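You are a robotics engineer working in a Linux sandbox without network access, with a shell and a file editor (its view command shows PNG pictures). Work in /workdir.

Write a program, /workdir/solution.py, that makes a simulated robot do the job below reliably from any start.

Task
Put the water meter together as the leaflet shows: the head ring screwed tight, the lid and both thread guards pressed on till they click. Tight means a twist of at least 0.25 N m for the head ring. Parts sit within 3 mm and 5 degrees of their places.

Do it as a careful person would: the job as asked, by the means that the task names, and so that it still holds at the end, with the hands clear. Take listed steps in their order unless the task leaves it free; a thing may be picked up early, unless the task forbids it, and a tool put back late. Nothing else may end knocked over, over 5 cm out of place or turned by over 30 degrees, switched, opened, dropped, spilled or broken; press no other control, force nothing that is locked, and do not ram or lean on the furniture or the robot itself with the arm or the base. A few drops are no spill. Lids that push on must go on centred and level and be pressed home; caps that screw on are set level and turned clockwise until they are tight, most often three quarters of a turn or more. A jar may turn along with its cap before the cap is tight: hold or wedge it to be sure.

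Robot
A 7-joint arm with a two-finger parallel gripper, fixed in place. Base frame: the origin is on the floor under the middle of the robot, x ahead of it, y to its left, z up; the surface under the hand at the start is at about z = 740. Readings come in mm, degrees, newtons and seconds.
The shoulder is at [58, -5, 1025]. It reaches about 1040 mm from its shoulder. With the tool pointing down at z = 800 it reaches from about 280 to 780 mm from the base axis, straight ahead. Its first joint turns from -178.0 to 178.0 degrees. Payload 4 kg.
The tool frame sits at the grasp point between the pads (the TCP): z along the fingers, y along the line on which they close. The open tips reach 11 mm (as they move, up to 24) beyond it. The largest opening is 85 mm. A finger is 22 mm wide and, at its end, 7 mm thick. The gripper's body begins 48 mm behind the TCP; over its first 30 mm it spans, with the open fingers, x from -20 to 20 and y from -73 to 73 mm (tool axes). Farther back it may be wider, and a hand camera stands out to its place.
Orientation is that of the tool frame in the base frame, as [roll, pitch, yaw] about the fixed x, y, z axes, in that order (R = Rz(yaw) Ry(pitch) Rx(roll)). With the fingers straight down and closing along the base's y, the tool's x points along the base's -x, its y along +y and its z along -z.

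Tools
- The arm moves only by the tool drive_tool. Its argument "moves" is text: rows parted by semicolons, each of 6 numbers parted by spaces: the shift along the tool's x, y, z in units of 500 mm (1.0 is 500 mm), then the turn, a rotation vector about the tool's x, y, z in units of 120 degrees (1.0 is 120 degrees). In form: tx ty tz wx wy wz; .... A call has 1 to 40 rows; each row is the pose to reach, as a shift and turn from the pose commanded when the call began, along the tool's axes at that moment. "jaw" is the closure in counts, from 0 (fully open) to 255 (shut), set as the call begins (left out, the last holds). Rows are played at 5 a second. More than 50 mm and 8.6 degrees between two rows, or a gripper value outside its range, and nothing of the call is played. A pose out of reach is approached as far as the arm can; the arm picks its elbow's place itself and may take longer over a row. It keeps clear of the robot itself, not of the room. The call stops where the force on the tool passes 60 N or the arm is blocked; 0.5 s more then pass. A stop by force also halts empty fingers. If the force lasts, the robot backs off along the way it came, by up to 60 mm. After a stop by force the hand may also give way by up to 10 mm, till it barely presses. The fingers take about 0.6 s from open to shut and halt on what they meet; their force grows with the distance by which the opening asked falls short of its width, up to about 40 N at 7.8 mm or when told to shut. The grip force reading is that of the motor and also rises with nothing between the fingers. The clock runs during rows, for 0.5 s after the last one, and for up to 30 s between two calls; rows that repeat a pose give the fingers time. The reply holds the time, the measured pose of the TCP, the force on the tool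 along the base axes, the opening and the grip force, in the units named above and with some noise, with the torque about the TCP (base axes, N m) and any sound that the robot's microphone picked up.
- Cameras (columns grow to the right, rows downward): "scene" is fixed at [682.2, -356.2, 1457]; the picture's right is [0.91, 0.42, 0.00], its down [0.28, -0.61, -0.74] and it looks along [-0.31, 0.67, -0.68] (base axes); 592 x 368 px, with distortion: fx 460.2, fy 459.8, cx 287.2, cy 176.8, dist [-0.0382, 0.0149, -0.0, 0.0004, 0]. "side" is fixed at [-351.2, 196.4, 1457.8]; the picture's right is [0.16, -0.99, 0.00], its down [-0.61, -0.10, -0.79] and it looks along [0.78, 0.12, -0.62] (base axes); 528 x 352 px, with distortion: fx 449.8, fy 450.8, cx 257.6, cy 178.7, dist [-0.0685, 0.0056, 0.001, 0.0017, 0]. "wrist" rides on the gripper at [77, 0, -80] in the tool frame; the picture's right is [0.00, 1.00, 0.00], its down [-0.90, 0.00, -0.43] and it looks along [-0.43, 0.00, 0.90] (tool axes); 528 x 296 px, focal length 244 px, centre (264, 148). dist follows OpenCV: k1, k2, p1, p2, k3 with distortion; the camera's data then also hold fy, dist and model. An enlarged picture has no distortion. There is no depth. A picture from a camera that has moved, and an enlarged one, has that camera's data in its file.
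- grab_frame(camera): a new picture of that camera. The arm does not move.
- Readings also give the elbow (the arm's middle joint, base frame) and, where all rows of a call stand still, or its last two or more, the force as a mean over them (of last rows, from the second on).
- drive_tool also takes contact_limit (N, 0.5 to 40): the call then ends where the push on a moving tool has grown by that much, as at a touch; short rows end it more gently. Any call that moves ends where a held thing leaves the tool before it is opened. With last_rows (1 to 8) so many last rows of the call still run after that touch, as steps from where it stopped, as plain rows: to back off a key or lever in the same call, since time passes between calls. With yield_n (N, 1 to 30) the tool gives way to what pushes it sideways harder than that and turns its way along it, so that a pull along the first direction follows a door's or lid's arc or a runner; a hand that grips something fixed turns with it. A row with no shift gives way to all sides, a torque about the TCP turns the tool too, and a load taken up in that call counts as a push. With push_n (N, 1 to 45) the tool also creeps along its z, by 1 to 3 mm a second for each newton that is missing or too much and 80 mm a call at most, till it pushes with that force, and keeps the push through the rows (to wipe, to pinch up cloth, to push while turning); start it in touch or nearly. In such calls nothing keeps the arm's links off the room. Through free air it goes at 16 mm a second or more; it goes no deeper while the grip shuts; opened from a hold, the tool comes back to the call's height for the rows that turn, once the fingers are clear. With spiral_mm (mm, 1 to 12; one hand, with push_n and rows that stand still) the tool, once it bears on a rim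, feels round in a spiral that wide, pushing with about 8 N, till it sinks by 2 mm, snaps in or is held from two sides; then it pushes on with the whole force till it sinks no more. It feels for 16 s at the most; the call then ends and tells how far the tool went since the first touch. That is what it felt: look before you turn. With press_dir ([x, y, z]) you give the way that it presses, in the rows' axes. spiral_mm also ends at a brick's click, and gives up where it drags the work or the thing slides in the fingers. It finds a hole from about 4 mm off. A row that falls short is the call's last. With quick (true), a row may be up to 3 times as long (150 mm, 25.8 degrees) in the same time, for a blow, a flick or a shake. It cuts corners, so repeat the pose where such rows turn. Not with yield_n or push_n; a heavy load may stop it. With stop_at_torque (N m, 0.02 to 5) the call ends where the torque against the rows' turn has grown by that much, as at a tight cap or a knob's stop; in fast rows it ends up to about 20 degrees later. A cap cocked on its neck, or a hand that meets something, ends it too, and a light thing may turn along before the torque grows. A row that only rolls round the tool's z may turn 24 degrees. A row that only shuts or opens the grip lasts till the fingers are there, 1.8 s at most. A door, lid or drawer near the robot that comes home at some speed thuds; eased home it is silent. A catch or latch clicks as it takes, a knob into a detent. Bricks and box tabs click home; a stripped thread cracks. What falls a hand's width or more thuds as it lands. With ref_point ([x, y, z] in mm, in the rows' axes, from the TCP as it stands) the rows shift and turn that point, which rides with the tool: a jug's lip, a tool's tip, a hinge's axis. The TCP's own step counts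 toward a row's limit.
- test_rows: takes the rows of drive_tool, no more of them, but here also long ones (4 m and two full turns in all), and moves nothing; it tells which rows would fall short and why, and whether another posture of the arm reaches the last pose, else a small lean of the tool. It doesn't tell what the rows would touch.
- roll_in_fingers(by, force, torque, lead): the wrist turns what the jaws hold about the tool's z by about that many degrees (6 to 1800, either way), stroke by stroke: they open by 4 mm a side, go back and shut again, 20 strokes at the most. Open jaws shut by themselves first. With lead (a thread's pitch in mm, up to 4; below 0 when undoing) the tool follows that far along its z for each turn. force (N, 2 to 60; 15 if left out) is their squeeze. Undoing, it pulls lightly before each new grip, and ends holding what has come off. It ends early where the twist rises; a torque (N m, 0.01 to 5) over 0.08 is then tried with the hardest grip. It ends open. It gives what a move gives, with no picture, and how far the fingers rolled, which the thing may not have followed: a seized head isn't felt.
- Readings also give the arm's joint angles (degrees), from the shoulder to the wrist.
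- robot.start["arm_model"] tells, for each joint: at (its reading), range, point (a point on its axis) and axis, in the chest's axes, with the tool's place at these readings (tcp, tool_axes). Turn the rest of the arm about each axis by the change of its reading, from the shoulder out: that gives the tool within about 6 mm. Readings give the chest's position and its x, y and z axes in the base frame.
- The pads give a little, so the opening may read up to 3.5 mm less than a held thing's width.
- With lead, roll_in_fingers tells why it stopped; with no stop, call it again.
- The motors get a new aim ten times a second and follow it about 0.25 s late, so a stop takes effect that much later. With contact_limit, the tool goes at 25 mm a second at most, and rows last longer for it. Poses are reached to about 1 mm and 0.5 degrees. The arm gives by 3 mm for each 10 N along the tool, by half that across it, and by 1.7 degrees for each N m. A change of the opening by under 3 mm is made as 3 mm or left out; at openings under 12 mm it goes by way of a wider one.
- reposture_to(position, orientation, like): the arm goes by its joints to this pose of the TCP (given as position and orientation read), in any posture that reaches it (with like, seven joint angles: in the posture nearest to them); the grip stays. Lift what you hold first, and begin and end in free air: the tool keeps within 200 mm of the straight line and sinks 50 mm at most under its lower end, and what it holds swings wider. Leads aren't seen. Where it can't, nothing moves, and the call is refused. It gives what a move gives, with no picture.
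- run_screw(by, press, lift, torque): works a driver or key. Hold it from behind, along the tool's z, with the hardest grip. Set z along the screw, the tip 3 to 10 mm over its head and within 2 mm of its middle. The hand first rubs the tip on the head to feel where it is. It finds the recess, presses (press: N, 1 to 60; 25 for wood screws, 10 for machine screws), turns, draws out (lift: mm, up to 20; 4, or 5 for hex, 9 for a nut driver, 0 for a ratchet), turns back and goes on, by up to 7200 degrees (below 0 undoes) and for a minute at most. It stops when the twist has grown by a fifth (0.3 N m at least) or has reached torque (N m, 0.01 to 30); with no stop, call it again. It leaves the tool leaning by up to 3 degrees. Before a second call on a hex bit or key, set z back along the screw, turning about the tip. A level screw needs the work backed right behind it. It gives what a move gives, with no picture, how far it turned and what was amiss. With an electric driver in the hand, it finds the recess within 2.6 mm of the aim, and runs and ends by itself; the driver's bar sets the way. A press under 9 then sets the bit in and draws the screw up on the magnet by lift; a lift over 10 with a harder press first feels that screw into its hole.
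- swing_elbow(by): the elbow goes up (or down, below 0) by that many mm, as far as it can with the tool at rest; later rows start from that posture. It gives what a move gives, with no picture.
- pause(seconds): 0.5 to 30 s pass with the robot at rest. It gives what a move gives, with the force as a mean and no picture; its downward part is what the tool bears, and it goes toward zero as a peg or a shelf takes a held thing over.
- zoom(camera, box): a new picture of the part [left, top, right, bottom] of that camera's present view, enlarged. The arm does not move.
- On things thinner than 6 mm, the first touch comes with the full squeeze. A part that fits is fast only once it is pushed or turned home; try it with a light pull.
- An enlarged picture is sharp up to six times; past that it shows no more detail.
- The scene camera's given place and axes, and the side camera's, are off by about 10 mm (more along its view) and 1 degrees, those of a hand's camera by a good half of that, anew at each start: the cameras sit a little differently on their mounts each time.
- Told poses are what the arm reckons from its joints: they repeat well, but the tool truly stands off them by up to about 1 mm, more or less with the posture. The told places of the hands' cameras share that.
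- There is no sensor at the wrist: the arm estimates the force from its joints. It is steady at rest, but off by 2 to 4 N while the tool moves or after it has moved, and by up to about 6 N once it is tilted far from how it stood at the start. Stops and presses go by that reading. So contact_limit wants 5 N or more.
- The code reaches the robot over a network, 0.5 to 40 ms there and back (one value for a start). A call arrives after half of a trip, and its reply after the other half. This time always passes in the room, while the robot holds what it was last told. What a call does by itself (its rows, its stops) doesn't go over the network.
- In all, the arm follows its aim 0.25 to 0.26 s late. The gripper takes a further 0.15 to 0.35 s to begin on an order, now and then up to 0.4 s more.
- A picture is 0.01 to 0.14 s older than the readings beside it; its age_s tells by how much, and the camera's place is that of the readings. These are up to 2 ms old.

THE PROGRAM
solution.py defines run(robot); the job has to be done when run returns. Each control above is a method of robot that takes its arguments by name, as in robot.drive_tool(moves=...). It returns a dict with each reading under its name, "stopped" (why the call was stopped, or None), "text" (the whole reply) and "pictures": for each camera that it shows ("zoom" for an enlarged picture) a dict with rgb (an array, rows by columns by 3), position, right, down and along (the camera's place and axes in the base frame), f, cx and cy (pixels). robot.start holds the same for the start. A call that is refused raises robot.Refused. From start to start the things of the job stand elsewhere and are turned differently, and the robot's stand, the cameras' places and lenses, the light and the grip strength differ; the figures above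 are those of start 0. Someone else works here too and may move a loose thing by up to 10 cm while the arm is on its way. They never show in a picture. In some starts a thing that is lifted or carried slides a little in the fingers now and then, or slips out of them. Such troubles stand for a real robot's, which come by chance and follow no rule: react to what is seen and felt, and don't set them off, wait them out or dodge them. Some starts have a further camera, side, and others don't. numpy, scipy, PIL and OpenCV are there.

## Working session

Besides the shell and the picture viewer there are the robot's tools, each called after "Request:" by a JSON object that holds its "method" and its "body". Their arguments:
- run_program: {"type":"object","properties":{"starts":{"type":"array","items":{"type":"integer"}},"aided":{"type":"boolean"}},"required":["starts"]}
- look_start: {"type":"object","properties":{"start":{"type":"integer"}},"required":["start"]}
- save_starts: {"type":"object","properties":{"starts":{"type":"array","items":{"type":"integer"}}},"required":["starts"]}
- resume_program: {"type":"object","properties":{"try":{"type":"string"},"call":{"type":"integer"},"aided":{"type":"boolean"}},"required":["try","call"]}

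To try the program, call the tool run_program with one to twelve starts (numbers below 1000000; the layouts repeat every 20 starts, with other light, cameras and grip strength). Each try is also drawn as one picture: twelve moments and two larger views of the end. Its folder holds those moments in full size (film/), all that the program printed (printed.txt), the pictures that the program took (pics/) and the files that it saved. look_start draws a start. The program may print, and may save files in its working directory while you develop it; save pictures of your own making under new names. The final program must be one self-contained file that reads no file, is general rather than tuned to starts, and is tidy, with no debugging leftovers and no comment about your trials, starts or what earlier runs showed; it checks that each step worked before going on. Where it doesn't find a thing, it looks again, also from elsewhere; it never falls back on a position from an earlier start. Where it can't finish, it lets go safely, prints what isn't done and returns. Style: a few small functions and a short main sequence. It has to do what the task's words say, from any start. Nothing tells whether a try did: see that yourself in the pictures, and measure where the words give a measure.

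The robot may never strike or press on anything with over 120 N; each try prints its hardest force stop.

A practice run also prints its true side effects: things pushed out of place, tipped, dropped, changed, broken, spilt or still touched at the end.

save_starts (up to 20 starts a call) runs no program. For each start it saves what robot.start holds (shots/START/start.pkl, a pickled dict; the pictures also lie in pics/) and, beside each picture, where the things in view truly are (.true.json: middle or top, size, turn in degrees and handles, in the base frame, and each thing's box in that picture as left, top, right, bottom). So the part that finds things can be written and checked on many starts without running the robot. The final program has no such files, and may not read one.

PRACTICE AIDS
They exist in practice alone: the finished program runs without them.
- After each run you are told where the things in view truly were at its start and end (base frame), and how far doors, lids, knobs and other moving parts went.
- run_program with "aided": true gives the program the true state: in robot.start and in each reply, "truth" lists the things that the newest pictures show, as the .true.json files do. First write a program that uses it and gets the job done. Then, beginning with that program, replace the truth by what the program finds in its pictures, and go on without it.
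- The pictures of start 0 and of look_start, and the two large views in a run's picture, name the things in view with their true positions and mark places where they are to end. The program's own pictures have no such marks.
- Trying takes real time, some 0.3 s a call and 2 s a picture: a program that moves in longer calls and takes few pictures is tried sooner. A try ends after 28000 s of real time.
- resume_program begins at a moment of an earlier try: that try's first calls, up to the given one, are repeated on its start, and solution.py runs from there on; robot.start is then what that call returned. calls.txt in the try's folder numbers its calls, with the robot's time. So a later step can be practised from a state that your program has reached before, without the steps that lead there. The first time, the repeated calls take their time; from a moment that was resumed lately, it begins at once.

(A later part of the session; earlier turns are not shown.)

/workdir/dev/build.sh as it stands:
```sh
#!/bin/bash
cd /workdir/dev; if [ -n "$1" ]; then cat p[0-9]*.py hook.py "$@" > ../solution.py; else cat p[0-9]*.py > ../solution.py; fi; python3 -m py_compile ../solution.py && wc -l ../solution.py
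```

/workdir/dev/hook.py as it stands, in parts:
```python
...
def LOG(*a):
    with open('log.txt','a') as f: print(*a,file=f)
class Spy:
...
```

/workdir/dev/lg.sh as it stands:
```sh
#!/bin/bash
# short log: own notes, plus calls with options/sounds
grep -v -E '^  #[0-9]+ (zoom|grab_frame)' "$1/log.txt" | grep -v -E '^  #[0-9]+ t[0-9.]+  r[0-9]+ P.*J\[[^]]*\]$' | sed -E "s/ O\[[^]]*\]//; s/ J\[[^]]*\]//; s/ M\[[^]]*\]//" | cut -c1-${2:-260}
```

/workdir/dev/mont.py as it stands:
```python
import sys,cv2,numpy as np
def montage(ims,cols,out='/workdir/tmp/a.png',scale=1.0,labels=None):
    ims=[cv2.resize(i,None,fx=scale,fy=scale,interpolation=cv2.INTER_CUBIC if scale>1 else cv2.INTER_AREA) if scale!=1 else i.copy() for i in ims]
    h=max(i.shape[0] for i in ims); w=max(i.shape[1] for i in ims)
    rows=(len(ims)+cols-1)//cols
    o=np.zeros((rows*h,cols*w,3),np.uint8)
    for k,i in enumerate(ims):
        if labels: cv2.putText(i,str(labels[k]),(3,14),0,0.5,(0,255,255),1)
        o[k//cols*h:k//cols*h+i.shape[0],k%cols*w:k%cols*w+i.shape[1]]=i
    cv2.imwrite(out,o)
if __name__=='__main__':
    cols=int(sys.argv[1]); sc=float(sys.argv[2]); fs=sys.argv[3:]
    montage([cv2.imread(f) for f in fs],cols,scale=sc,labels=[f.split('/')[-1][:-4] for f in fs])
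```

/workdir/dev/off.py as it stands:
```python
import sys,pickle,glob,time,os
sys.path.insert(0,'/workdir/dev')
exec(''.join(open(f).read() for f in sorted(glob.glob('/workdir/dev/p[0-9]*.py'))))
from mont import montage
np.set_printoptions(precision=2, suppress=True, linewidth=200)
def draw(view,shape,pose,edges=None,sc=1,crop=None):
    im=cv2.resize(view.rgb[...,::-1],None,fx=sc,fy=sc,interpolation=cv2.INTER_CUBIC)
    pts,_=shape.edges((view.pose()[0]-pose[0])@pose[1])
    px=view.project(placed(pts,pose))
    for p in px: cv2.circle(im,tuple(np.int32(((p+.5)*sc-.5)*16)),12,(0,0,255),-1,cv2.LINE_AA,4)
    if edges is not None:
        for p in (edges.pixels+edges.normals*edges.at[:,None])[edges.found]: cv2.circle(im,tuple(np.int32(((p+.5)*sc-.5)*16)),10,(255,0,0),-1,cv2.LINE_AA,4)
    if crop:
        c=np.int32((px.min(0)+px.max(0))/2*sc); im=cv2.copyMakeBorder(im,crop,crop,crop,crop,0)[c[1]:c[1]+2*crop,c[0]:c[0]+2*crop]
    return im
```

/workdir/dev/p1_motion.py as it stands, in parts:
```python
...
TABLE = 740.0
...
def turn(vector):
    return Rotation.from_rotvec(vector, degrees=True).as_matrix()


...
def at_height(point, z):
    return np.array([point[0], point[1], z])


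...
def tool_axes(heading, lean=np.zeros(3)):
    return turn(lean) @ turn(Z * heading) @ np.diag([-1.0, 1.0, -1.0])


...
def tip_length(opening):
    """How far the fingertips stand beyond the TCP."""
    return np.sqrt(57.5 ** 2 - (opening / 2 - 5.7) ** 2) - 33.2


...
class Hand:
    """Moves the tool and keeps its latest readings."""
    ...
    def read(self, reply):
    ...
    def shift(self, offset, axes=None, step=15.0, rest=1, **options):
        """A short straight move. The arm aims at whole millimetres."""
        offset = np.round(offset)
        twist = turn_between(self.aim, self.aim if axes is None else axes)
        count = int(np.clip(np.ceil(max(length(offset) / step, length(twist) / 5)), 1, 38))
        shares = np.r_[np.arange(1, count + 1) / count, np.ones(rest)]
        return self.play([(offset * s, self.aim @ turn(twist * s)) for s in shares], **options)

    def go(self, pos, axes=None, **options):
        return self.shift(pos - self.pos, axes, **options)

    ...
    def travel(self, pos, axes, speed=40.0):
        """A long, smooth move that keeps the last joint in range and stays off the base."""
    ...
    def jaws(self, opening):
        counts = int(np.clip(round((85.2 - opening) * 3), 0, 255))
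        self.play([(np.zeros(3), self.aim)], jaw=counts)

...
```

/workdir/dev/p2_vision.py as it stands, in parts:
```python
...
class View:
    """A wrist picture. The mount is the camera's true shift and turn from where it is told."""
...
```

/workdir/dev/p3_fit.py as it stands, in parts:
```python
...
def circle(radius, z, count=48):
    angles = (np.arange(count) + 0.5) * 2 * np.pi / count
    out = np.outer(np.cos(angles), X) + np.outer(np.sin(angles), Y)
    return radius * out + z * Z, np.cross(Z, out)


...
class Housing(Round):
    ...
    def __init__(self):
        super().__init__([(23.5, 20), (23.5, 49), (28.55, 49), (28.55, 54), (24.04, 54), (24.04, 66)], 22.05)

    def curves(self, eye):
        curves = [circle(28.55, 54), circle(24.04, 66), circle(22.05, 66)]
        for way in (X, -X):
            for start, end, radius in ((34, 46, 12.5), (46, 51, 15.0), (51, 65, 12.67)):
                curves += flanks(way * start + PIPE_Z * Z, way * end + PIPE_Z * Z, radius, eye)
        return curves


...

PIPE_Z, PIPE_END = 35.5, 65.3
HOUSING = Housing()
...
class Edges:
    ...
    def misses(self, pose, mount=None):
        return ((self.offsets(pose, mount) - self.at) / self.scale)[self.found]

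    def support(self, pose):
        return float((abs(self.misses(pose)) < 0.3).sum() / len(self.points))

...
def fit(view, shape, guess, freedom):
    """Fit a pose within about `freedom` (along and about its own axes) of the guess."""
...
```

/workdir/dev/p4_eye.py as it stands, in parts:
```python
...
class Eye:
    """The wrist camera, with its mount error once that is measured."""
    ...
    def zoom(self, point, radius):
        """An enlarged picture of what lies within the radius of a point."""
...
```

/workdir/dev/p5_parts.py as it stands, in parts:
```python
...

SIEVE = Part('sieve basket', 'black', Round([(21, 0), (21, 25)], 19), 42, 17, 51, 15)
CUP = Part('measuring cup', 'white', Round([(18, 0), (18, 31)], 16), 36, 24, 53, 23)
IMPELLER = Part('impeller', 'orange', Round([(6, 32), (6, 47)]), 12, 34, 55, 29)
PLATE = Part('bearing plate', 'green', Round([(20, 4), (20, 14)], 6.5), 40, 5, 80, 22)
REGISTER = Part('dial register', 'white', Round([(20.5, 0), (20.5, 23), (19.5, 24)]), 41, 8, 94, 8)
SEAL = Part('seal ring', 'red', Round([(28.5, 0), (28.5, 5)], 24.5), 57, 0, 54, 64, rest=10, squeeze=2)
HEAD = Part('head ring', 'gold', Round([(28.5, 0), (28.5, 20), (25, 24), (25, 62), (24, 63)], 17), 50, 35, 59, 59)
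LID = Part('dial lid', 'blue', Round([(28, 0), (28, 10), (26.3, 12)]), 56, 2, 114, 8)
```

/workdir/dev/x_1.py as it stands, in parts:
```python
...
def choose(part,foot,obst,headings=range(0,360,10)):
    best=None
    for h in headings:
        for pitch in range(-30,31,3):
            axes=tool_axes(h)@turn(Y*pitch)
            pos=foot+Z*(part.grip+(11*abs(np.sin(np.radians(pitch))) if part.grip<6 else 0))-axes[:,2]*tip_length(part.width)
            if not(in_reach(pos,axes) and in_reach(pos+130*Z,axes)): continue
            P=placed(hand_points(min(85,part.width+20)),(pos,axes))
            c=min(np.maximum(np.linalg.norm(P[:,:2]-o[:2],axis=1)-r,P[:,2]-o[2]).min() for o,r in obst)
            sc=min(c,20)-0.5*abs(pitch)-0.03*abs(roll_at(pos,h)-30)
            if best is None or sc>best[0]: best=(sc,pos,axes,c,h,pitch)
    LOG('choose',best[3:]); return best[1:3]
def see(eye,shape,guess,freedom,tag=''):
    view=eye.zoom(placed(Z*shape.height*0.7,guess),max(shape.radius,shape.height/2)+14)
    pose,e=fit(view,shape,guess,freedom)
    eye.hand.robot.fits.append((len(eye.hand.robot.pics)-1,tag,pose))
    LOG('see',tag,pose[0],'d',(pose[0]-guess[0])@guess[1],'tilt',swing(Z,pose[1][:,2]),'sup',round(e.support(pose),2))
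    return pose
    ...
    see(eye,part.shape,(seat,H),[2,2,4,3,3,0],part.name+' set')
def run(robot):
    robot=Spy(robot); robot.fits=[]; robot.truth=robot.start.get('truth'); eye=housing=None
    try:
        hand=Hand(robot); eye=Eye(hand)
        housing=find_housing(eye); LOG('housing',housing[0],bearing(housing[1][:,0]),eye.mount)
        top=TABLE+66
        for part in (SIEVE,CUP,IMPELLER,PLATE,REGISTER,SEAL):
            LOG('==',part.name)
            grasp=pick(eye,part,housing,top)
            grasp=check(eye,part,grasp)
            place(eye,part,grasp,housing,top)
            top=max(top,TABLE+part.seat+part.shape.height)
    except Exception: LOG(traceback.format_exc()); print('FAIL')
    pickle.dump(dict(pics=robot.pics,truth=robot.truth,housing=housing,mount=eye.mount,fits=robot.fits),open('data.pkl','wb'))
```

View /workdir/tmp/a.png

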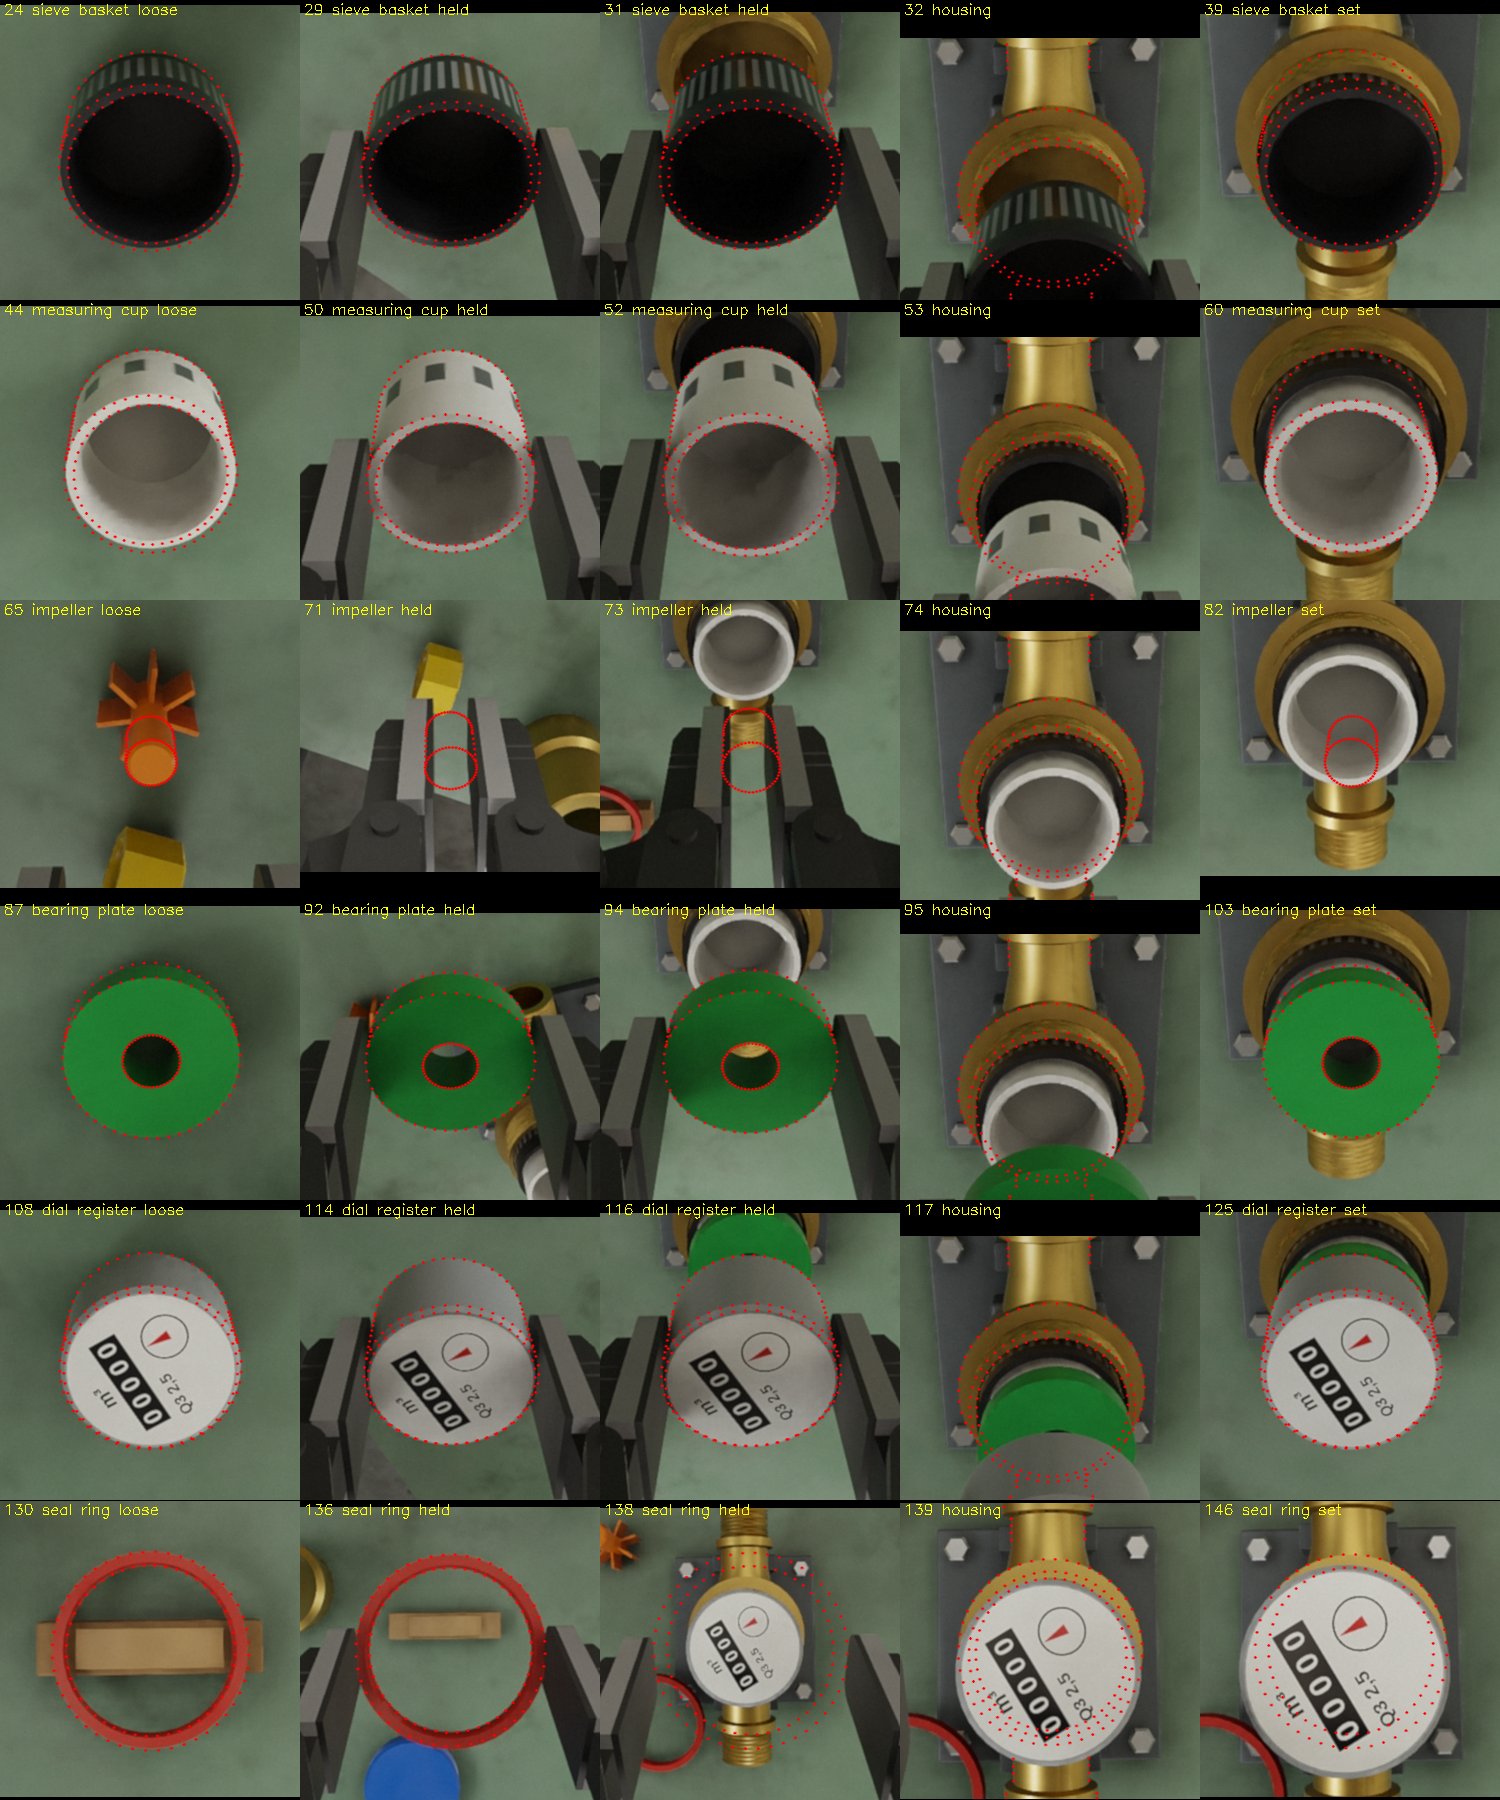

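```bash
cd /workdir/dev; cat > t5.py <<'E'
from off import *
run=sys.argv[1]
d=pickle.load(open(run+'/data.pkl','rb')); parts={p.name:p for p in globals().copy().values() if isinstance(p,Part)}
# joint fit of outline dims for each part over its views, pose free per view
for n,p in parts.items():
    F=[(View(d['pics'][i],d['mount']),tag,pose) for i,tag,pose in d['fits'] if tag.startswith(n)]
    for v,tag,pose in F:
        if 'loose' in tag:
            q,e=fit(v,p.shape,pose,[3,3,5,0,0,0]); 
            m=e.misses(q); P=e.points[e.found]; 
            keys=np.round(np.c_[np.hypot(P[:,0],P[:,1]),P[:,2]],1)
            out=[(tuple(k.tolist()),round(float(np.median(m[(keys==k).all(1)])),2)) for k in np.unique(keys,axis=0) if (keys==k).all(1).sum()>8]
            print(tag,q[0]-[0,0,p.rest],round(e.support(q),2),out)
E
python3 t5.py ../runs/010_start0; grep -A14 "== seal" ../runs/010_start0/log.txt | tail -3 | cut -c1-250;  grep -E "#13[4-9]|#6[3-9]" ../runs/010_start0/log.txt | cut -c1-330
```

```text
sieve basket loose [249.9  364.79 737.26] 0.93 [((19.0, 25.0), 0.06), ((21.0, 0.0), -0.19), ((21.0, 25.0), -0.03)]
measuring cup loose [326.43 637.17 736.53] 0.86 [((16.0, 31.0), -0.08), ((18.0, 0.0), -0.09), ((18.0, 31.0), 0.03)]
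impeller loose [379.97 242.77 738.79] 0.84 [((6.0, 32.0), -0.12), ((6.0, 47.0), 0.01)]
bearing plate loose [355.75 388.89 737.86] 0.96 [((6.5, 14.0), 0.01), ((20.0, 4.0), -0.22), ((20.0, 14.0), 0.02)]
dial register loose [144.75 441.37 738.3 ] 0.71 [((19.5, 24.0), -0.34), ((20.5, 0.0), -0.04), ((20.5, 23.0), 0.02)]
seal ring loose [490.6  159.33 737.83] 0.75 [((24.5, 5.0), -0.3), ((28.5, 5.0), 0.06)]
  #135 t173.9  r10 P[496.8, 152.5, 900.5] O[179.8, -30.0, 135.1] F[0.7, 1.2, -2.8] M[0.28, 0.3, 0.11] op54.7 g0.5 J[-23, 55, -56, 79, 16, 77, 107]
  #136 zoom {'camera': 'wrist', 'box': [185, 115, 354, 284]}
see seal ring held [489.28 160.58 874.72] d [-2.13  0.33 -3.88] tilt [ 0.13 -0.24  0.  ] sup 0.77
  #63 t90.0  r2 P[379.9, 243.1, 868.1] O[179.9, -0.1, 69.9] F[-0.2, 1.6, -2.3] M[-0.2, -0.06, 0.18] op31.3 g0.0 J[17, 29, -28, 109, 18, 46, 15]
  #64 grab_frame {'camera': 'wrist'}
  #65 zoom {'camera': 'wrist', 'box': [219, 92, 314, 187]}
  #66 t91.4  r4 P[379.7, 242.6, 827.7] O[179.9, -0.1, 69.9] F[-0.3, 1.4, -2.0] M[-0.28, -0.04, 0.15] op31.3 g0.1 J[19, 33, -25, 112, 22, 39, 12]
  #67 t92.3  r2 P[380.3, 243.9, 829.0] O[179.9, -0.1, 69.9] F[0.7, 0.2, -2.9] M[0.01, 0.05, 0.1] op31.3 g0.1 J[19, 33, -25, 112, 22, 40, 12]
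  #68 t94.3 {'contact_limit': 8} r4 P[379.5, 243.2, 797.9] O[179.9, 0.0, 69.9] F[-0.4, 1.7, -2.7] M[-0.11, -0.01, 0.28] op31.3 g0.0 J[21, 36, -23, 114, 24, 35, 10]
  #69 t95.7 {'jaw': 229} r1 P[379.4, 243.2, 798.0] O[179.9, -0.1, 69.9] F[-0.4, 1.7, -2.6] M[-0.11, -0.01, 0.28] op8.8 g0.1 J[21, 36, -23, 114, 24, 35, 10] mean force: [-0.43, 1.72, -2.63]
  #134 t171.4 {'jaw': 91} r1 P[496.8, 152.7, 772.0] O[179.9, -30.0, 135.0] F[0.6, 1.0, -2.1] M[0.2, 0.16, 0.14] op54.7 g0.1 J[-21, 65, -50, 84, 21, 63, 109] mean force: [0.67, 0.96, -2.29]
  #135 t173.9  r10 P[496.8, 152.5, 900.5] O[179.8, -30.0, 135.1] F[0.7, 1.2, -2.8] M[0.28, 0.3, 0.11] op54.7 g0.5 J[-23, 55, -56, 79, 16, 77, 107]
  #136 zoom {'camera': 'wrist', 'box': [185, 115, 354, 284]}
  #137 t177.2  r13 P[460.3, 316.5, 903.2] O[179.9, -30.0, 135.0] F[-0.1, 1.3, -3.7] M[0.26, 0.14, 0.2] op54.7 g0.1 J[-5, 54, -55, 78, 13, 68, 93]
  #138 zoom {'camera': 'wrist', 'box': [188, 113, 351, 276]}
  #139 zoom {'camera': 'wrist', 'box': [214, 131, 318, 234]}
```

```bash
cd /workdir/dev; python3 - <<'E'
s=open('p3_fit.py').read()
s=s.replace("[(23.5, 20), (23.5, 49), (28.55, 49), (28.55, 54), (24.04, 54), (24.04, 66)], 22.05","[(28.55, 51), (28.55, FLANGE_Z), (24.04, FLANGE_Z), (24.04, RIM_Z)], 22.05")
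s=s.replace("[circle(28.55, 54), circle(24.04, 66), circle(22.05, 66)]","[circle(28.55, FLANGE_Z), circle(24.04, RIM_Z), circle(22.05, RIM_Z)]")
s=s.replace("PIPE_Z, PIPE_END = 35.5, 65.3","PIPE_Z, FLANGE_Z, RIM_Z, PIPE_END = 38.0, 56.4, 68.4, 65.3")
open('p3_fit.py','w').write(s)
s=open('p5_parts.py').read()
s=s.replace("42, 17, 51, 15","42, 17, 52, 16.4").replace("36, 24, 53, 23","36, 24, 55, 22").replace("12, 34, 55, 29","12, 34, 58, 28").replace("40, 5, 80, 22","40, 5, 82, 23").replace("41, 8, 94, 8","41, 8, 96, 9").replace("57, 0, 54, 64","57, 0, 56.4, 64").replace("50, 35, 59, 59","50, 35, 61, 59")
open('p5_parts.py','w').write(s)
s=open('x_1.py').read()
open('x_lib.py','w').write(s[:s.index('def run(robot)')].replace("min(85,part.width+20)","min(85,part.width+14)")+'''
def start(robot,pos,yaw,mount):
    robot=Spy(robot); robot.fits=[]; hand=Hand(robot)
    if 'wrist' not in robot.start.get('pictures',{}): robot.start['pictures']=robot.grab_frame(camera='wrist')['pictures']
    eye=Eye(hand); eye.mount[:]=mount
    return robot,hand,eye,(np.array([*pos,TABLE]),turn(Z*yaw))
def run(robot):
    robot,hand,eye,housing=start(robot,*STATE)
    try: exp(robot,hand,eye,housing)
    except Exception: LOG(traceback.format_exc()); print('FAIL')
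    pickle.dump(dict(pics=robot.pics,housing=housing,mount=eye.mount,fits=robot.fits),open('data.pkl','wb'))
STATE=([452.14,324.6],-45.06,[-2.99,1.46,-3.37,-0.06,.28,.59])
''')
E
cat > x_2.py <<'E'
def exp(robot,hand,eye,housing):
    foot=np.array([490.7,159.3,750]); axes=tool_axes(135)
    pos=foot+Z*(tip_length(55)-1)
    hand.jaws(68)
    hand.travel(at_height(pos,920),axes); hand.go(pos+60*Z)
    p=see(eye,SEAL.shape,(foot,np.eye(3)),[3,3,3,0,0,0],'seal ring loose')
    hand.go(pos,contact_limit=8)
    hand.jaws(54); hand.shift(Z*15); eye.zoom(hand.pos-Z*20,40)
    for w in (51,48,44,40):
        hand.jaws(w); eye.zoom(hand.pos-Z*20,40)
E
./build.sh x_lib.py x_2.py; sed -n 120,135p ../runs/010_start0/calls.txt | cut -c1-120
```

```text
685 ../solution.py
120 156.8 s drive_tool
121 156.9 s zoom
122 158.0 s drive_tool
123 159.5 s drive_tool
124 160.9 s drive_tool
125 160.9 s zoom
126 161.9 s drive_tool
127 164.2 s drive_tool
128 166.0 s drive_tool
129 166.0 s grab_frame
130 166.0 s zoom
131 167.4 s drive_tool
132 168.3 s drive_tool
133 170.3 s drive_tool
134 171.4 s drive_tool
135 173.9 s drive_tool
```

Request:
{"method": "resume_program", "body": {"try": "010_start0", "call": 125}}

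```text
start 0: the program ran to its end; ended at 184 s after 18 calls; force stops 0; side effects: none; picture: runs/011_start0/film.png
truly, at the start (base frame, mm): sieve basket middle [250.0, 366.0, 752.0], turned 73.0 degrees; measuring cup middle [326.0, 639.0, 755.0], turned -177.0 degrees; impeller middle [380.0, 243.0, 763.0], turned 166.0 degrees; bearing plate middle [356.0, 390.0, 747.0], turned 27.0 degrees; dial register middle [145.0, 442.0, 752.0], turned 141.0 degrees; seal ring middle [491.0, 159.0, 752.0], turned -45.0 degrees; head ring middle [405.0, 106.0, 771.0], turned 14.0 degrees; dial lid middle [544.0, 77.0, 746.0], turned 64.0 degrees; thread guard middle [294.0, 429.0, 756.0], turned -127.0 degrees; thread guard middle [357.0, 191.0, 756.0], turned -102.0 degrees; leaflet middle [653.0, 472.0, 873.0], turned -27.0 degrees
truly, at the end (base frame, mm): sieve basket middle [452.0, 325.0, 804.0], turned 117.0 degrees; measuring cup middle [452.0, 326.0, 810.0], turned -144.0 degrees; impeller middle [362.0, 307.0, 763.0], turned 166.0 degrees; bearing plate middle [451.0, 325.0, 828.0], turned 42.0 degrees; dial register middle [452.0, 324.0, 847.0], turned 166.0 degrees; seal ring middle [492.0, 159.0, 752.0], turned -45.0 degrees; head ring middle [405.0, 106.0, 771.0], turned 14.0 degrees; dial lid middle [544.0, 77.0, 746.0], turned 64.0 degrees; thread guard middle [294.0, 429.0, 756.0], turned -127.0 degrees; thread guard middle [357.0, 191.0, 756.0], turned -102.0 degrees; scrap tray middle [760.0, -53.0, 754.0], turned -45.0 degrees; leaflet middle [653.0, 472.0, 873.0], turned -27.0 degrees
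truly, parts that move: brown mailer right inner wall turns from 90 (shut) to 0 (open) degrees: 0 at the start, 0 to 0 on the way, 0 at the end; brown mailer right wall top turns from 90 (shut) to 0 (open) degrees: 0 at the start, 0 to 0 on the way, 0 at the end; brown mailer right back ear turns from 90 (shut) to 0 (open) degrees: 0 at the start, 0 to 0 on the way, 0 at the end; brown mailer right outer wall turns from 90 (shut) to 0 (open) degrees: -0 at the start, -0 to -0 on the way, -0 at the end; brown mailer right front ear turns from 90 (shut) to 0 (open) degrees: -0 at the start, -0 to -0 on the way, -0 at the end
```

```bash
cd /workdir; dev/lg.sh runs/011_start0; python3 dev/mont.py 3 1 $(ls runs/011_start0/pics/*zoom.png | tail -6)
```

```text
  #2 t162.1 {'jaw': 52} r1 P[452.2, 325.1, 920.3] F[0.2, 0.3, -3.1] op67.7 g0.0 mean force: [0.13, 0.3, -3.12]
see seal ring loose [490.82 158.47 750.57] d [ 0.12 -0.83  0.57] tilt [-0.  0.  0.] sup 0.67
  #7 t176.3 {'contact_limit': 8} r6 P[489.7, 158.8, 769.2] F[1.1, 1.1, -2.8] op67.7 g0.1
  #8 t177.4 {'jaw': 94} r1 P[489.7, 158.8, 769.5] F[0.6, 0.5, -1.3] op54.1 g1.4 mean force: [0.9, 0.95, -2.43]
  #11 t179.7 {'jaw': 103} r1 P[490.5, 159.1, 784.5] F[-1.4, 1.1, -3.9] op50.8 g0.1 mean force: [-1.45, 1.11, -3.93]
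  #13 t180.9 {'jaw': 112} r1 P[490.5, 159.1, 784.5] F[-1.5, 1.1, -3.9] op47.6 g0.1 mean force: [-1.47, 1.12, -3.93]
  #15 t182.2 {'jaw': 124} r1 P[490.5, 159.1, 784.5] F[-1.5, 1.2, -3.9] op43.5 g0.1 mean force: [-1.44, 1.13, -3.91]
  #17 t183.5 {'jaw': 136} r1 P[490.6, 159.1, 784.5] F[-1.5, 1.1, -3.9] op39.6 g0.1 mean force: [-1.45, 1.12, -3.92]
```

View /workdir/tmp/a.png

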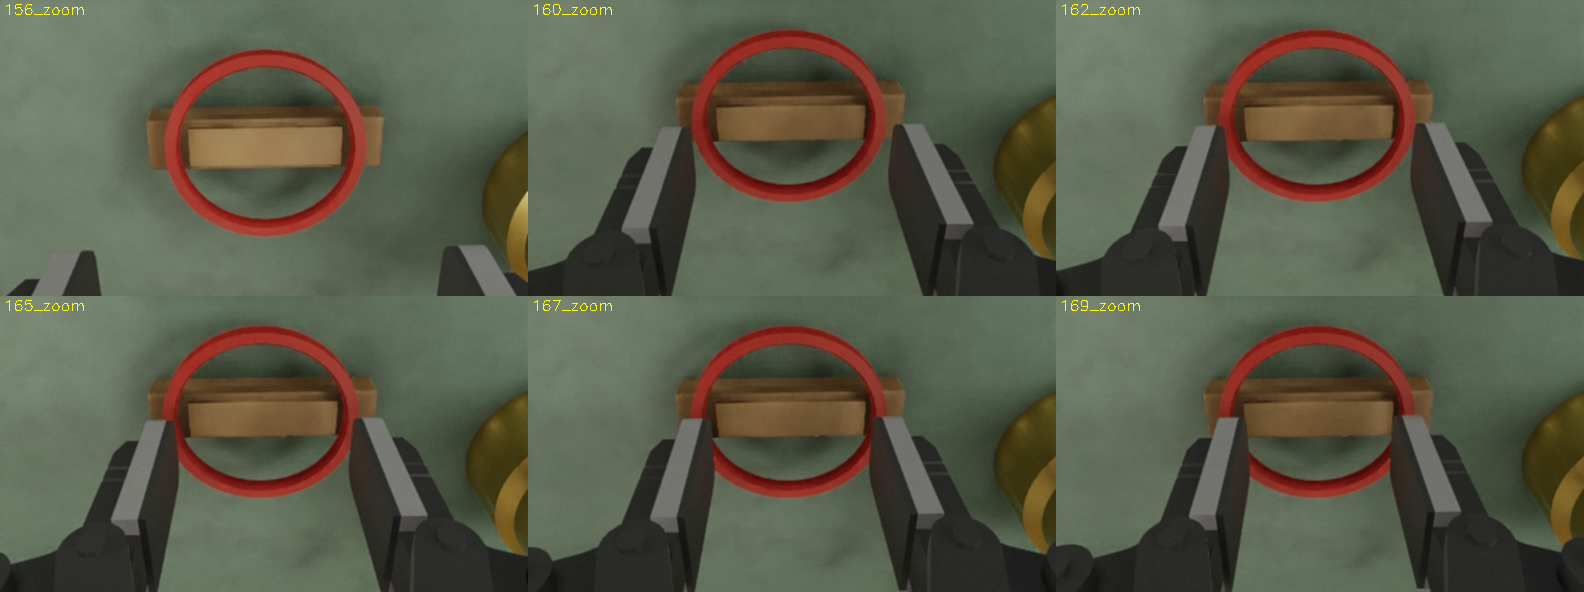

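```bash
cd /workdir/dev; sed -i 's/tool_axes(135)/tool_axes(225)/; s/tip_length(55)-1/tip_length(55)-3/; s/Z\*15/Z*25/' x_2.py; ./build.sh x_lib.py x_2.py
```

```text
685 ../solution.py
```

Request:
{"method": "resume_program", "body": {"try": "010_start0", "call": 125}}

```text
start 0: the program ran to its end; ended at 179 s after 17 calls; force stops 0; side effects: none; picture: runs/012_start0/film.png
truly, at the start (base frame, mm): sieve basket middle [250.0, 366.0, 752.0], turned 73.0 degrees; measuring cup middle [326.0, 639.0, 755.0], turned -177.0 degrees; impeller middle [380.0, 243.0, 763.0], turned 166.0 degrees; bearing plate middle [356.0, 390.0, 747.0], turned 27.0 degrees; dial register middle [145.0, 442.0, 752.0], turned 141.0 degrees; seal ring middle [491.0, 159.0, 752.0], turned -45.0 degrees; head ring middle [405.0, 106.0, 771.0], turned 14.0 degrees; dial lid middle [544.0, 77.0, 746.0], turned 64.0 degrees; thread guard middle [294.0, 429.0, 756.0], turned -127.0 degrees; thread guard middle [357.0, 191.0, 756.0], turned -102.0 degrees; leaflet middle [653.0, 472.0, 873.0], turned -27.0 degrees
truly, at the end (base frame, mm): sieve basket middle [452.0, 325.0, 804.0], turned 117.0 degrees; measuring cup middle [452.0, 326.0, 810.0], turned -144.0 degrees; impeller middle [362.0, 307.0, 763.0], turned 166.0 degrees; bearing plate middle [451.0, 325.0, 828.0], turned 42.0 degrees; dial register middle [452.0, 324.0, 847.0], turned 166.0 degrees; seal ring middle [491.0, 160.0, 752.0], turned -45.0 degrees; head ring middle [405.0, 106.0, 771.0], turned 14.0 degrees; dial lid middle [544.0, 77.0, 746.0], turned 64.0 degrees; thread guard middle [294.0, 429.0, 756.0], turned -127.0 degrees; thread guard middle [357.0, 191.0, 756.0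], turned -102.0 degrees; leaflet middle [653.0, 472.0, 873.0], turned -27.0 degrees; scrap tray middle [760.0, -53.0, 754.0], turned -45.0 degrees
```

```bash
cd /workdir; dev/lg.sh runs/012_start0; python3 dev/mont.py 3 1 $(ls runs/012_start0/pics/*zoom.png | tail -6)
```

```text
  #2 t162.1 {'jaw': 52} r1 P[452.3, 325.1, 920.3] F[0.2, 0.3, -3.1] op67.7 g0.0 mean force: [0.13, 0.3, -3.12]
see seal ring loose [490.76 158.48 750.95] d [ 0.06 -0.82  0.95] tilt [-0.  0.  0.] sup 0.69
  #6 t172.1 {'contact_limit': 8} r5 P[491.3, 159.5, 767.0] F[0.3, 0.9, -2.5] op67.7 g0.0
  #7 t173.1 {'jaw': 94} r1 P[491.3, 159.5, 767.0] F[0.3, 0.8, -2.6] op54.1 g0.2 mean force: [0.28, 0.84, -2.66]
  #10 t175.5 {'jaw': 103} r1 P[490.9, 159.6, 791.9] F[1.2, 2.0, -3.6] op50.8 g0.0 mean force: [1.16, 1.96, -3.67]
  #12 t176.8 {'jaw': 112} r1 P[490.9, 159.6, 791.9] F[1.2, 1.9, -3.7] op47.6 g0.2 mean force: [1.16, 1.95, -3.64]
  #14 t178.0 {'jaw': 124} r1 P[490.9, 159.6, 791.9] F[1.1, 2.0, -3.6] op43.5 g0.0 mean force: [1.15, 1.97, -3.64]
  #16 t179.3 {'jaw': 136} r1 P[490.9, 159.6, 791.9] F[1.2, 2.0, -3.6] op39.6 g0.1 mean force: [1.16, 1.97, -3.63]
```

View /workdir/tmp/a.png

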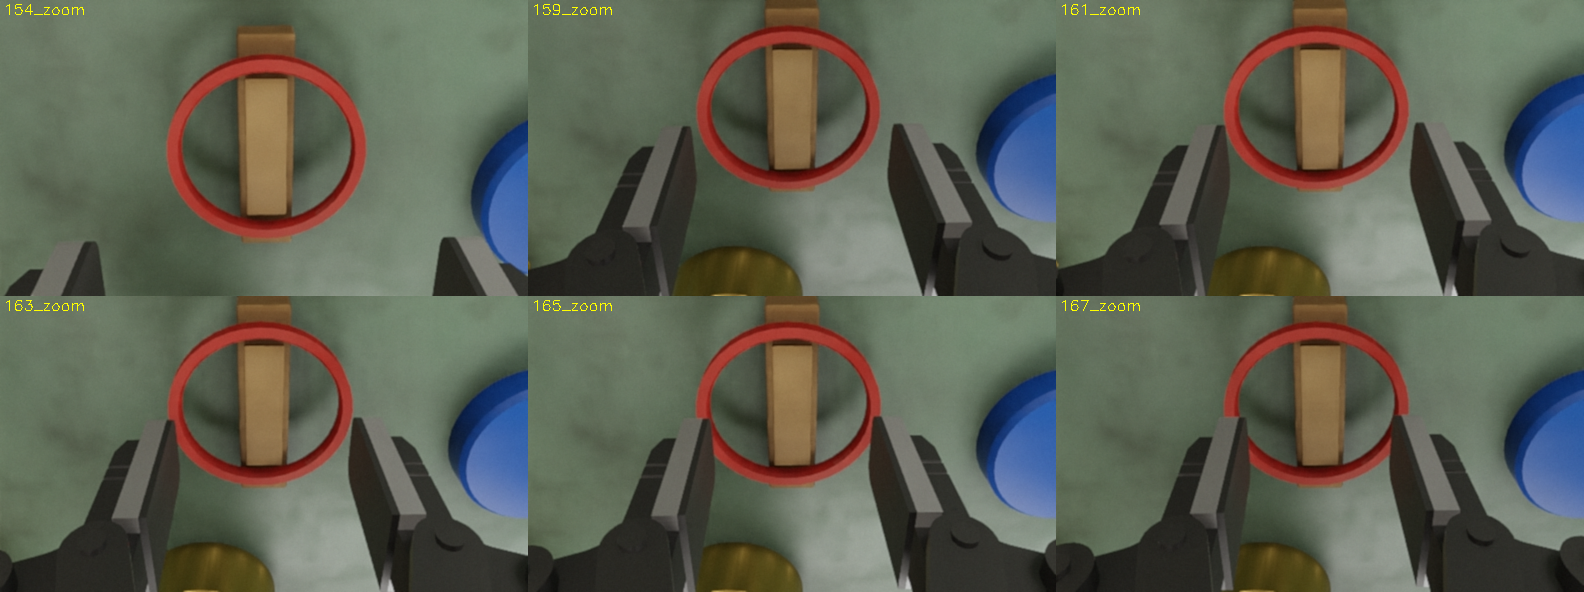

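```bash
cd /workdir/dev; python3 - <<'E'
s=open('x_2.py').read()
s=s[:s.index("    hand.jaws(54)")]+'''    for w in (55,52,49,46,42):
        hand.jaws(w); eye.zoom(hand.pos-Z*18,40)
    hand.shift(Z*25); eye.zoom(hand.pos-Z*18,40)
    for w in (45,48,51):
        hand.jaws(w); hand.robot.pause(seconds=2); eye.zoom(hand.pos-Z*18,40)
'''
open('x_2.py','w').write(s)
E
./build.sh x_lib.py x_2.py
```

```text
687 ../solution.py
```

Request:
{"method": "resume_program", "body": {"try": "010_start0", "call": 125}}

```text
start 0: the program ran to its end; ended at 191 s after 27 calls; force stops 0; side effects: none; picture: runs/013_start0/film.png
truly, at the start (base frame, mm): sieve basket middle [250.0, 366.0, 752.0], turned 73.0 degrees; measuring cup middle [326.0, 639.0, 755.0], turned -177.0 degrees; impeller middle [380.0, 243.0, 763.0], turned 166.0 degrees; bearing plate middle [356.0, 390.0, 747.0], turned 27.0 degrees; dial register middle [145.0, 442.0, 752.0], turned 141.0 degrees; seal ring middle [491.0, 159.0, 752.0], turned -45.0 degrees; head ring middle [405.0, 106.0, 771.0], turned 14.0 degrees; dial lid middle [544.0, 77.0, 746.0], turned 64.0 degrees; thread guard middle [294.0, 429.0, 756.0], turned -127.0 degrees; thread guard middle [357.0, 191.0, 756.0], turned -102.0 degrees; leaflet middle [653.0, 472.0, 873.0], turned -27.0 degrees
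truly, at the end (base frame, mm): sieve basket middle [452.0, 325.0, 804.0], turned 117.0 degrees; measuring cup middle [452.0, 326.0, 810.0], turned -144.0 degrees; impeller middle [362.0, 307.0, 763.0], turned 166.0 degrees; bearing plate middle [451.0, 325.0, 828.0], turned 42.0 degrees; dial register middle [452.0, 324.0, 847.0], turned 166.0 degrees; seal ring middle [493.0, 159.0, 752.0], turned -45.0 degrees; head ring middle [405.0, 106.0, 771.0], turned 14.0 degrees; dial lid middle [544.0, 77.0, 746.0], turned 64.0 degrees; thread guard middle [294.0, 429.0, 756.0], turned -127.0 degrees; thread guard middle [357.0, 191.0, 756.0], turned -102.0 degrees; leaflet middle [653.0, 472.0, 873.0], turned -27.0 degrees; scrap tray middle [760.0, -53.0, 754.0], turned -45.0 degrees
```

```bash
cd /workdir; dev/lg.sh runs/013_start0; python3 dev/mont.py 3 1 $(ls runs/013_start0/pics/*zoom.png | tail -9)
```

```text
  #2 t162.1 {'jaw': 52} r1 P[452.3, 325.1, 920.3] F[0.1, 0.4, -3.1] op67.7 g0.0 mean force: [0.13, 0.3, -3.12]
see seal ring loose [490.72 158.46 750.88] d [ 0.02 -0.84  0.88] tilt [-0.  0.  0.] sup 0.65
  #6 t172.1 {'contact_limit': 8} r5 P[490.1, 158.8, 766.7] F[0.1, 1.1, -2.9] op67.7 g0.0
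  #7 t173.2 {'jaw': 91} r1 P[490.1, 158.8, 766.8] F[0.2, 1.1, -3.0] op54.7 g0.2 mean force: [0.19, 1.1, -2.98]
  #9 t174.4 {'jaw': 100} r1 P[490.1, 158.8, 766.8] F[0.1, 1.0, -3.0] op51.2 g0.4 mean force: [0.17, 1.09, -2.87]
  #11 t175.4 {'jaw': 109} r1 P[490.1, 158.8, 766.8] F[0.2, 0.9, -2.5] op47.9 g0.9 mean force: [0.16, 0.99, -2.87]
  #13 t176.9 {'jaw': 118} r1 P[490.1, 158.8, 766.8] F[0.0, 1.0, -3.1] op45.2 g1.4 mean force: [0.03, 1.0, -2.9]
  #15 t178.0 {'jaw': 130} r1 P[490.1, 158.8, 766.8] F[0.2, 1.0, -2.3] op41.7 g0.7 mean force: [0.07, 1.01, -2.78]
  #19 t180.5 {'jaw': 121} r1 P[490.2, 158.5, 792.4] F[-0.8, 0.5, -2.2] op44.4 g0.2 mean force: [-0.84, 0.44, -2.26]
  #20 t183.0 pause{'seconds': 2} r1 P[490.2, 158.5, 792.4] F[-0.9, 0.4, -2.3] op44.4 g0.1 mean force: [-0.82, 0.45, -2.25]
  #22 t184.3 {'jaw': 112} r1 P[490.2, 158.5, 792.4] F[-0.9, 0.4, -2.3] op48.5 g0.0 mean force: [-0.82, 0.43, -2.25]
  #23 t186.8 pause{'seconds': 2} r1 P[490.2, 158.5, 792.4] F[-0.9, 0.4, -2.2] op48.5 g0.1 mean force: [-0.81, 0.42, -2.19]
  #25 t188.1 {'jaw': 103} r1 P[490.2, 158.5, 792.4] F[-0.8, 0.4, -2.2] op51.2 g0.0 mean force: [-0.82, 0.4, -2.16]
  #26 t190.6 pause{'seconds': 2} r1 P[490.2, 158.5, 792.4] F[-0.9, 0.4, -2.2] op51.2 g0.1 mean force: [-0.83, 0.36, -2.19]
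```

View /workdir/tmp/a.png

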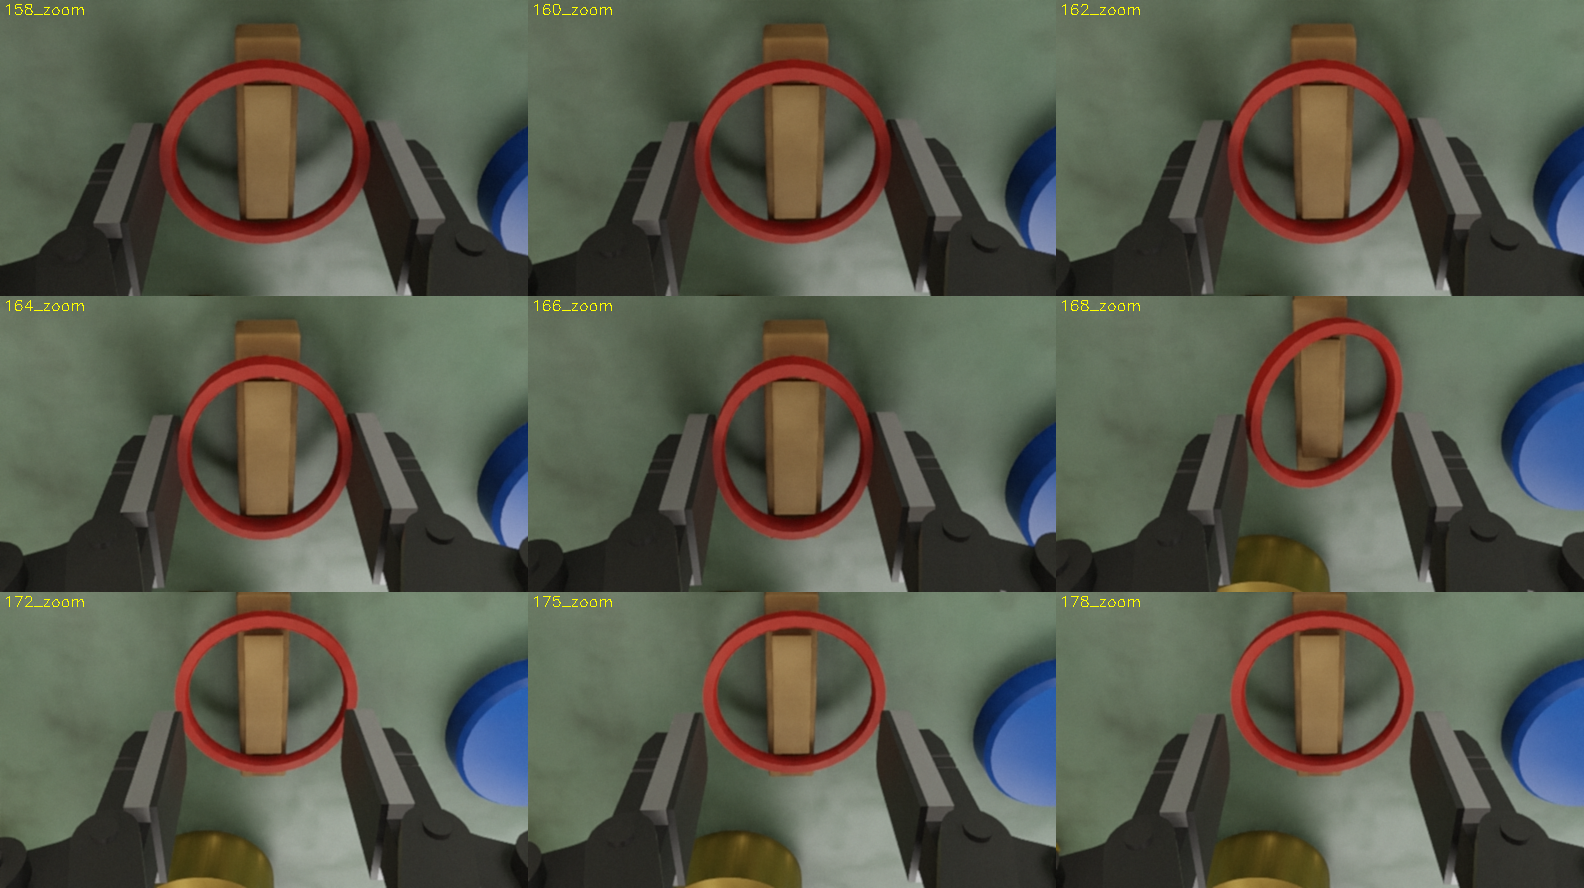

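```bash
cd /workdir/dev; python3 - <<'E'
s=open('x_2.py').read()
s=s[:s.index("    for w in (55,52")]+'''    hand.jaws(53)
    for k in (3,3,4,10):
        hand.shift(Z*k,step=1); eye.zoom(hand.pos-Z*18,40)
    for k in range(2):
        hand.robot.pause(seconds=4); eye.zoom(hand.pos-Z*18,40)
    hand.go(pos,step=2); hand.jaws(68); hand.shift(Z*40)
    hand.jaws(20)
    q=foot+Z*(tip_length(4)-1)+axes[:,1]*26.5
    hand.go(q+Z*30); hand.go(q,contact_limit=8); hand.jaws(0); eye.zoom(hand.pos-Z*18-axes[:,1]*26.5,40)
    hand.shift(Z*25); eye.zoom(hand.pos-Z*18-axes[:,1]*26.5,40)
    hand.robot.pause(seconds=4); eye.zoom(hand.pos-Z*18-axes[:,1]*26.5,40)
'''
open('x_2.py','w').write(s)
E
./build.sh x_lib.py x_2.py; ls ../runs/00[4-7]*/pics | head -120 | tr '\n' ' '; ls ../tmp
```

```text
693 ../solution.py
../runs/004_start0/pics: 000_scene.json 000_scene.png 000_side.json 000_side.png 000_wrist.json 000_wrist.png 003_zoom.json 003_zoom.png 004_zoom.json 004_zoom.png 006_zoom.json 006_zoom.png 007_zoom.json 007_zoom.png 010_zoom.json 010_zoom.png 011_zoom.json 011_zoom.png 013_zoom.json 013_zoom.png 014_zoom.json 014_zoom.png 016_zoom.json 016_zoom.png 017_zoom.json 017_zoom.png 020_zoom.json 020_zoom.png 021_zoom.json 021_zoom.png 023_zoom.json 023_zoom.png 024_zoom.json 024_zoom.png 026_zoom.json 026_zoom.png 027_zoom.json 027_zoom.png 030_zoom.json 030_zoom.png 031_zoom.json 031_zoom.png 033_zoom.json 033_zoom.png 034_zoom.json 034_zoom.png 037_zoom.json 037_zoom.png 038_zoom.json 038_zoom.png  ../runs/005_start1/pics: 000_scene.json 000_scene.png 000_side.json 000_side.png 000_wrist.json 000_wrist.png 006_zoom.json 006_zoom.png 008_zoom.json 008_zoom.png 010_zoom.json 010_zoom.png 014_zoom.json 014_zoom.png 016_zoom.json 016_zoom.png 018_zoom.json 018_zoom.png 024_zoom.json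 024_zoom.png 026_zoom.json 026_zoom.png 029_zoom.json 029_zoom.png 032_zoom.json 032_zoom.png 035_zoom.json 035_zoom.png 037_zoom.json 037_zoom.png 043_zoom.json 043_zoom.png 045_zoom.json 045_zoom.png 048_zoom.json 048_zoom.png 054_zoom.json 054_zoom.png 056_zoom.json 056_zoom.png 058_zoom.json 058_zoom.png 062_zoom.json 062_zoom.png 064_zoom.json 064_zoom.png 066_zoom.json 066_zoom.png 070_zoom.json 070_zoom.png 072_zoom.json 072_zoom.png 074_zoom.json 074_zoom.png 080_zoom.json 080_zoom.png 083_zoom.json 083_zoom.png 085_zoom.json 085_zoom.png 091_zoom.json 091_zoom.png 094_zoom.json 094_zoom.png 096_zoom.json 096_zoom.png 102_zoom.json a.png
all_scene0.png
all_scene1.png
all_side0.png
all_side1.png
all_wrist0.png
all_wrist1.png
b.png
```

Request:
{"method": "resume_program", "body": {"try": "010_start0", "call": 125}}

```text
start 0: the program ran to its end; ended at 207 s after 31 calls; force stops 0; side effects: wm seal is still touched; picture: runs/014_start0/film.png
truly, at the start (base frame, mm): sieve basket middle [250.0, 366.0, 752.0], turned 73.0 degrees; measuring cup middle [326.0, 639.0, 755.0], turned -177.0 degrees; impeller middle [380.0, 243.0, 763.0], turned 166.0 degrees; bearing plate middle [356.0, 390.0, 747.0], turned 27.0 degrees; dial register middle [145.0, 442.0, 752.0], turned 141.0 degrees; seal ring middle [491.0, 159.0, 752.0], turned -45.0 degrees; head ring middle [405.0, 106.0, 771.0], turned 14.0 degrees; dial lid middle [544.0, 77.0, 746.0], turned 64.0 degrees; thread guard middle [294.0, 429.0, 756.0], turned -127.0 degrees; thread guard middle [357.0, 191.0, 756.0], turned -102.0 degrees; leaflet middle [653.0, 472.0, 873.0], turned -27.0 degrees
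truly, at the end (base frame, mm): sieve basket middle [452.0, 325.0, 804.0], turned 117.0 degrees; measuring cup middle [452.0, 326.0, 810.0], turned -144.0 degrees; impeller middle [362.0, 307.0, 763.0], turned 166.0 degrees; bearing plate middle [451.0, 325.0, 828.0], turned 42.0 degrees; dial register middle [452.0, 324.0, 847.0], turned 166.0 degrees; seal ring middle [491.0, 159.0, 777.0], turned -46.0 degrees; head ring middle [405.0, 106.0, 771.0], turned 14.0 degrees; dial lid middle [544.0, 77.0, 746.0], turned 64.0 degrees; thread guard middle [294.0, 429.0, 756.0], turned -127.0 degrees; thread guard middle [357.0, 191.0, 756.0], turned -102.0 degrees; scrap tray middle [760.0, -53.0, 754.0], turned -45.0 degrees; leaflet middle [653.0, 472.0, 873.0], turned -27.0 degrees
```

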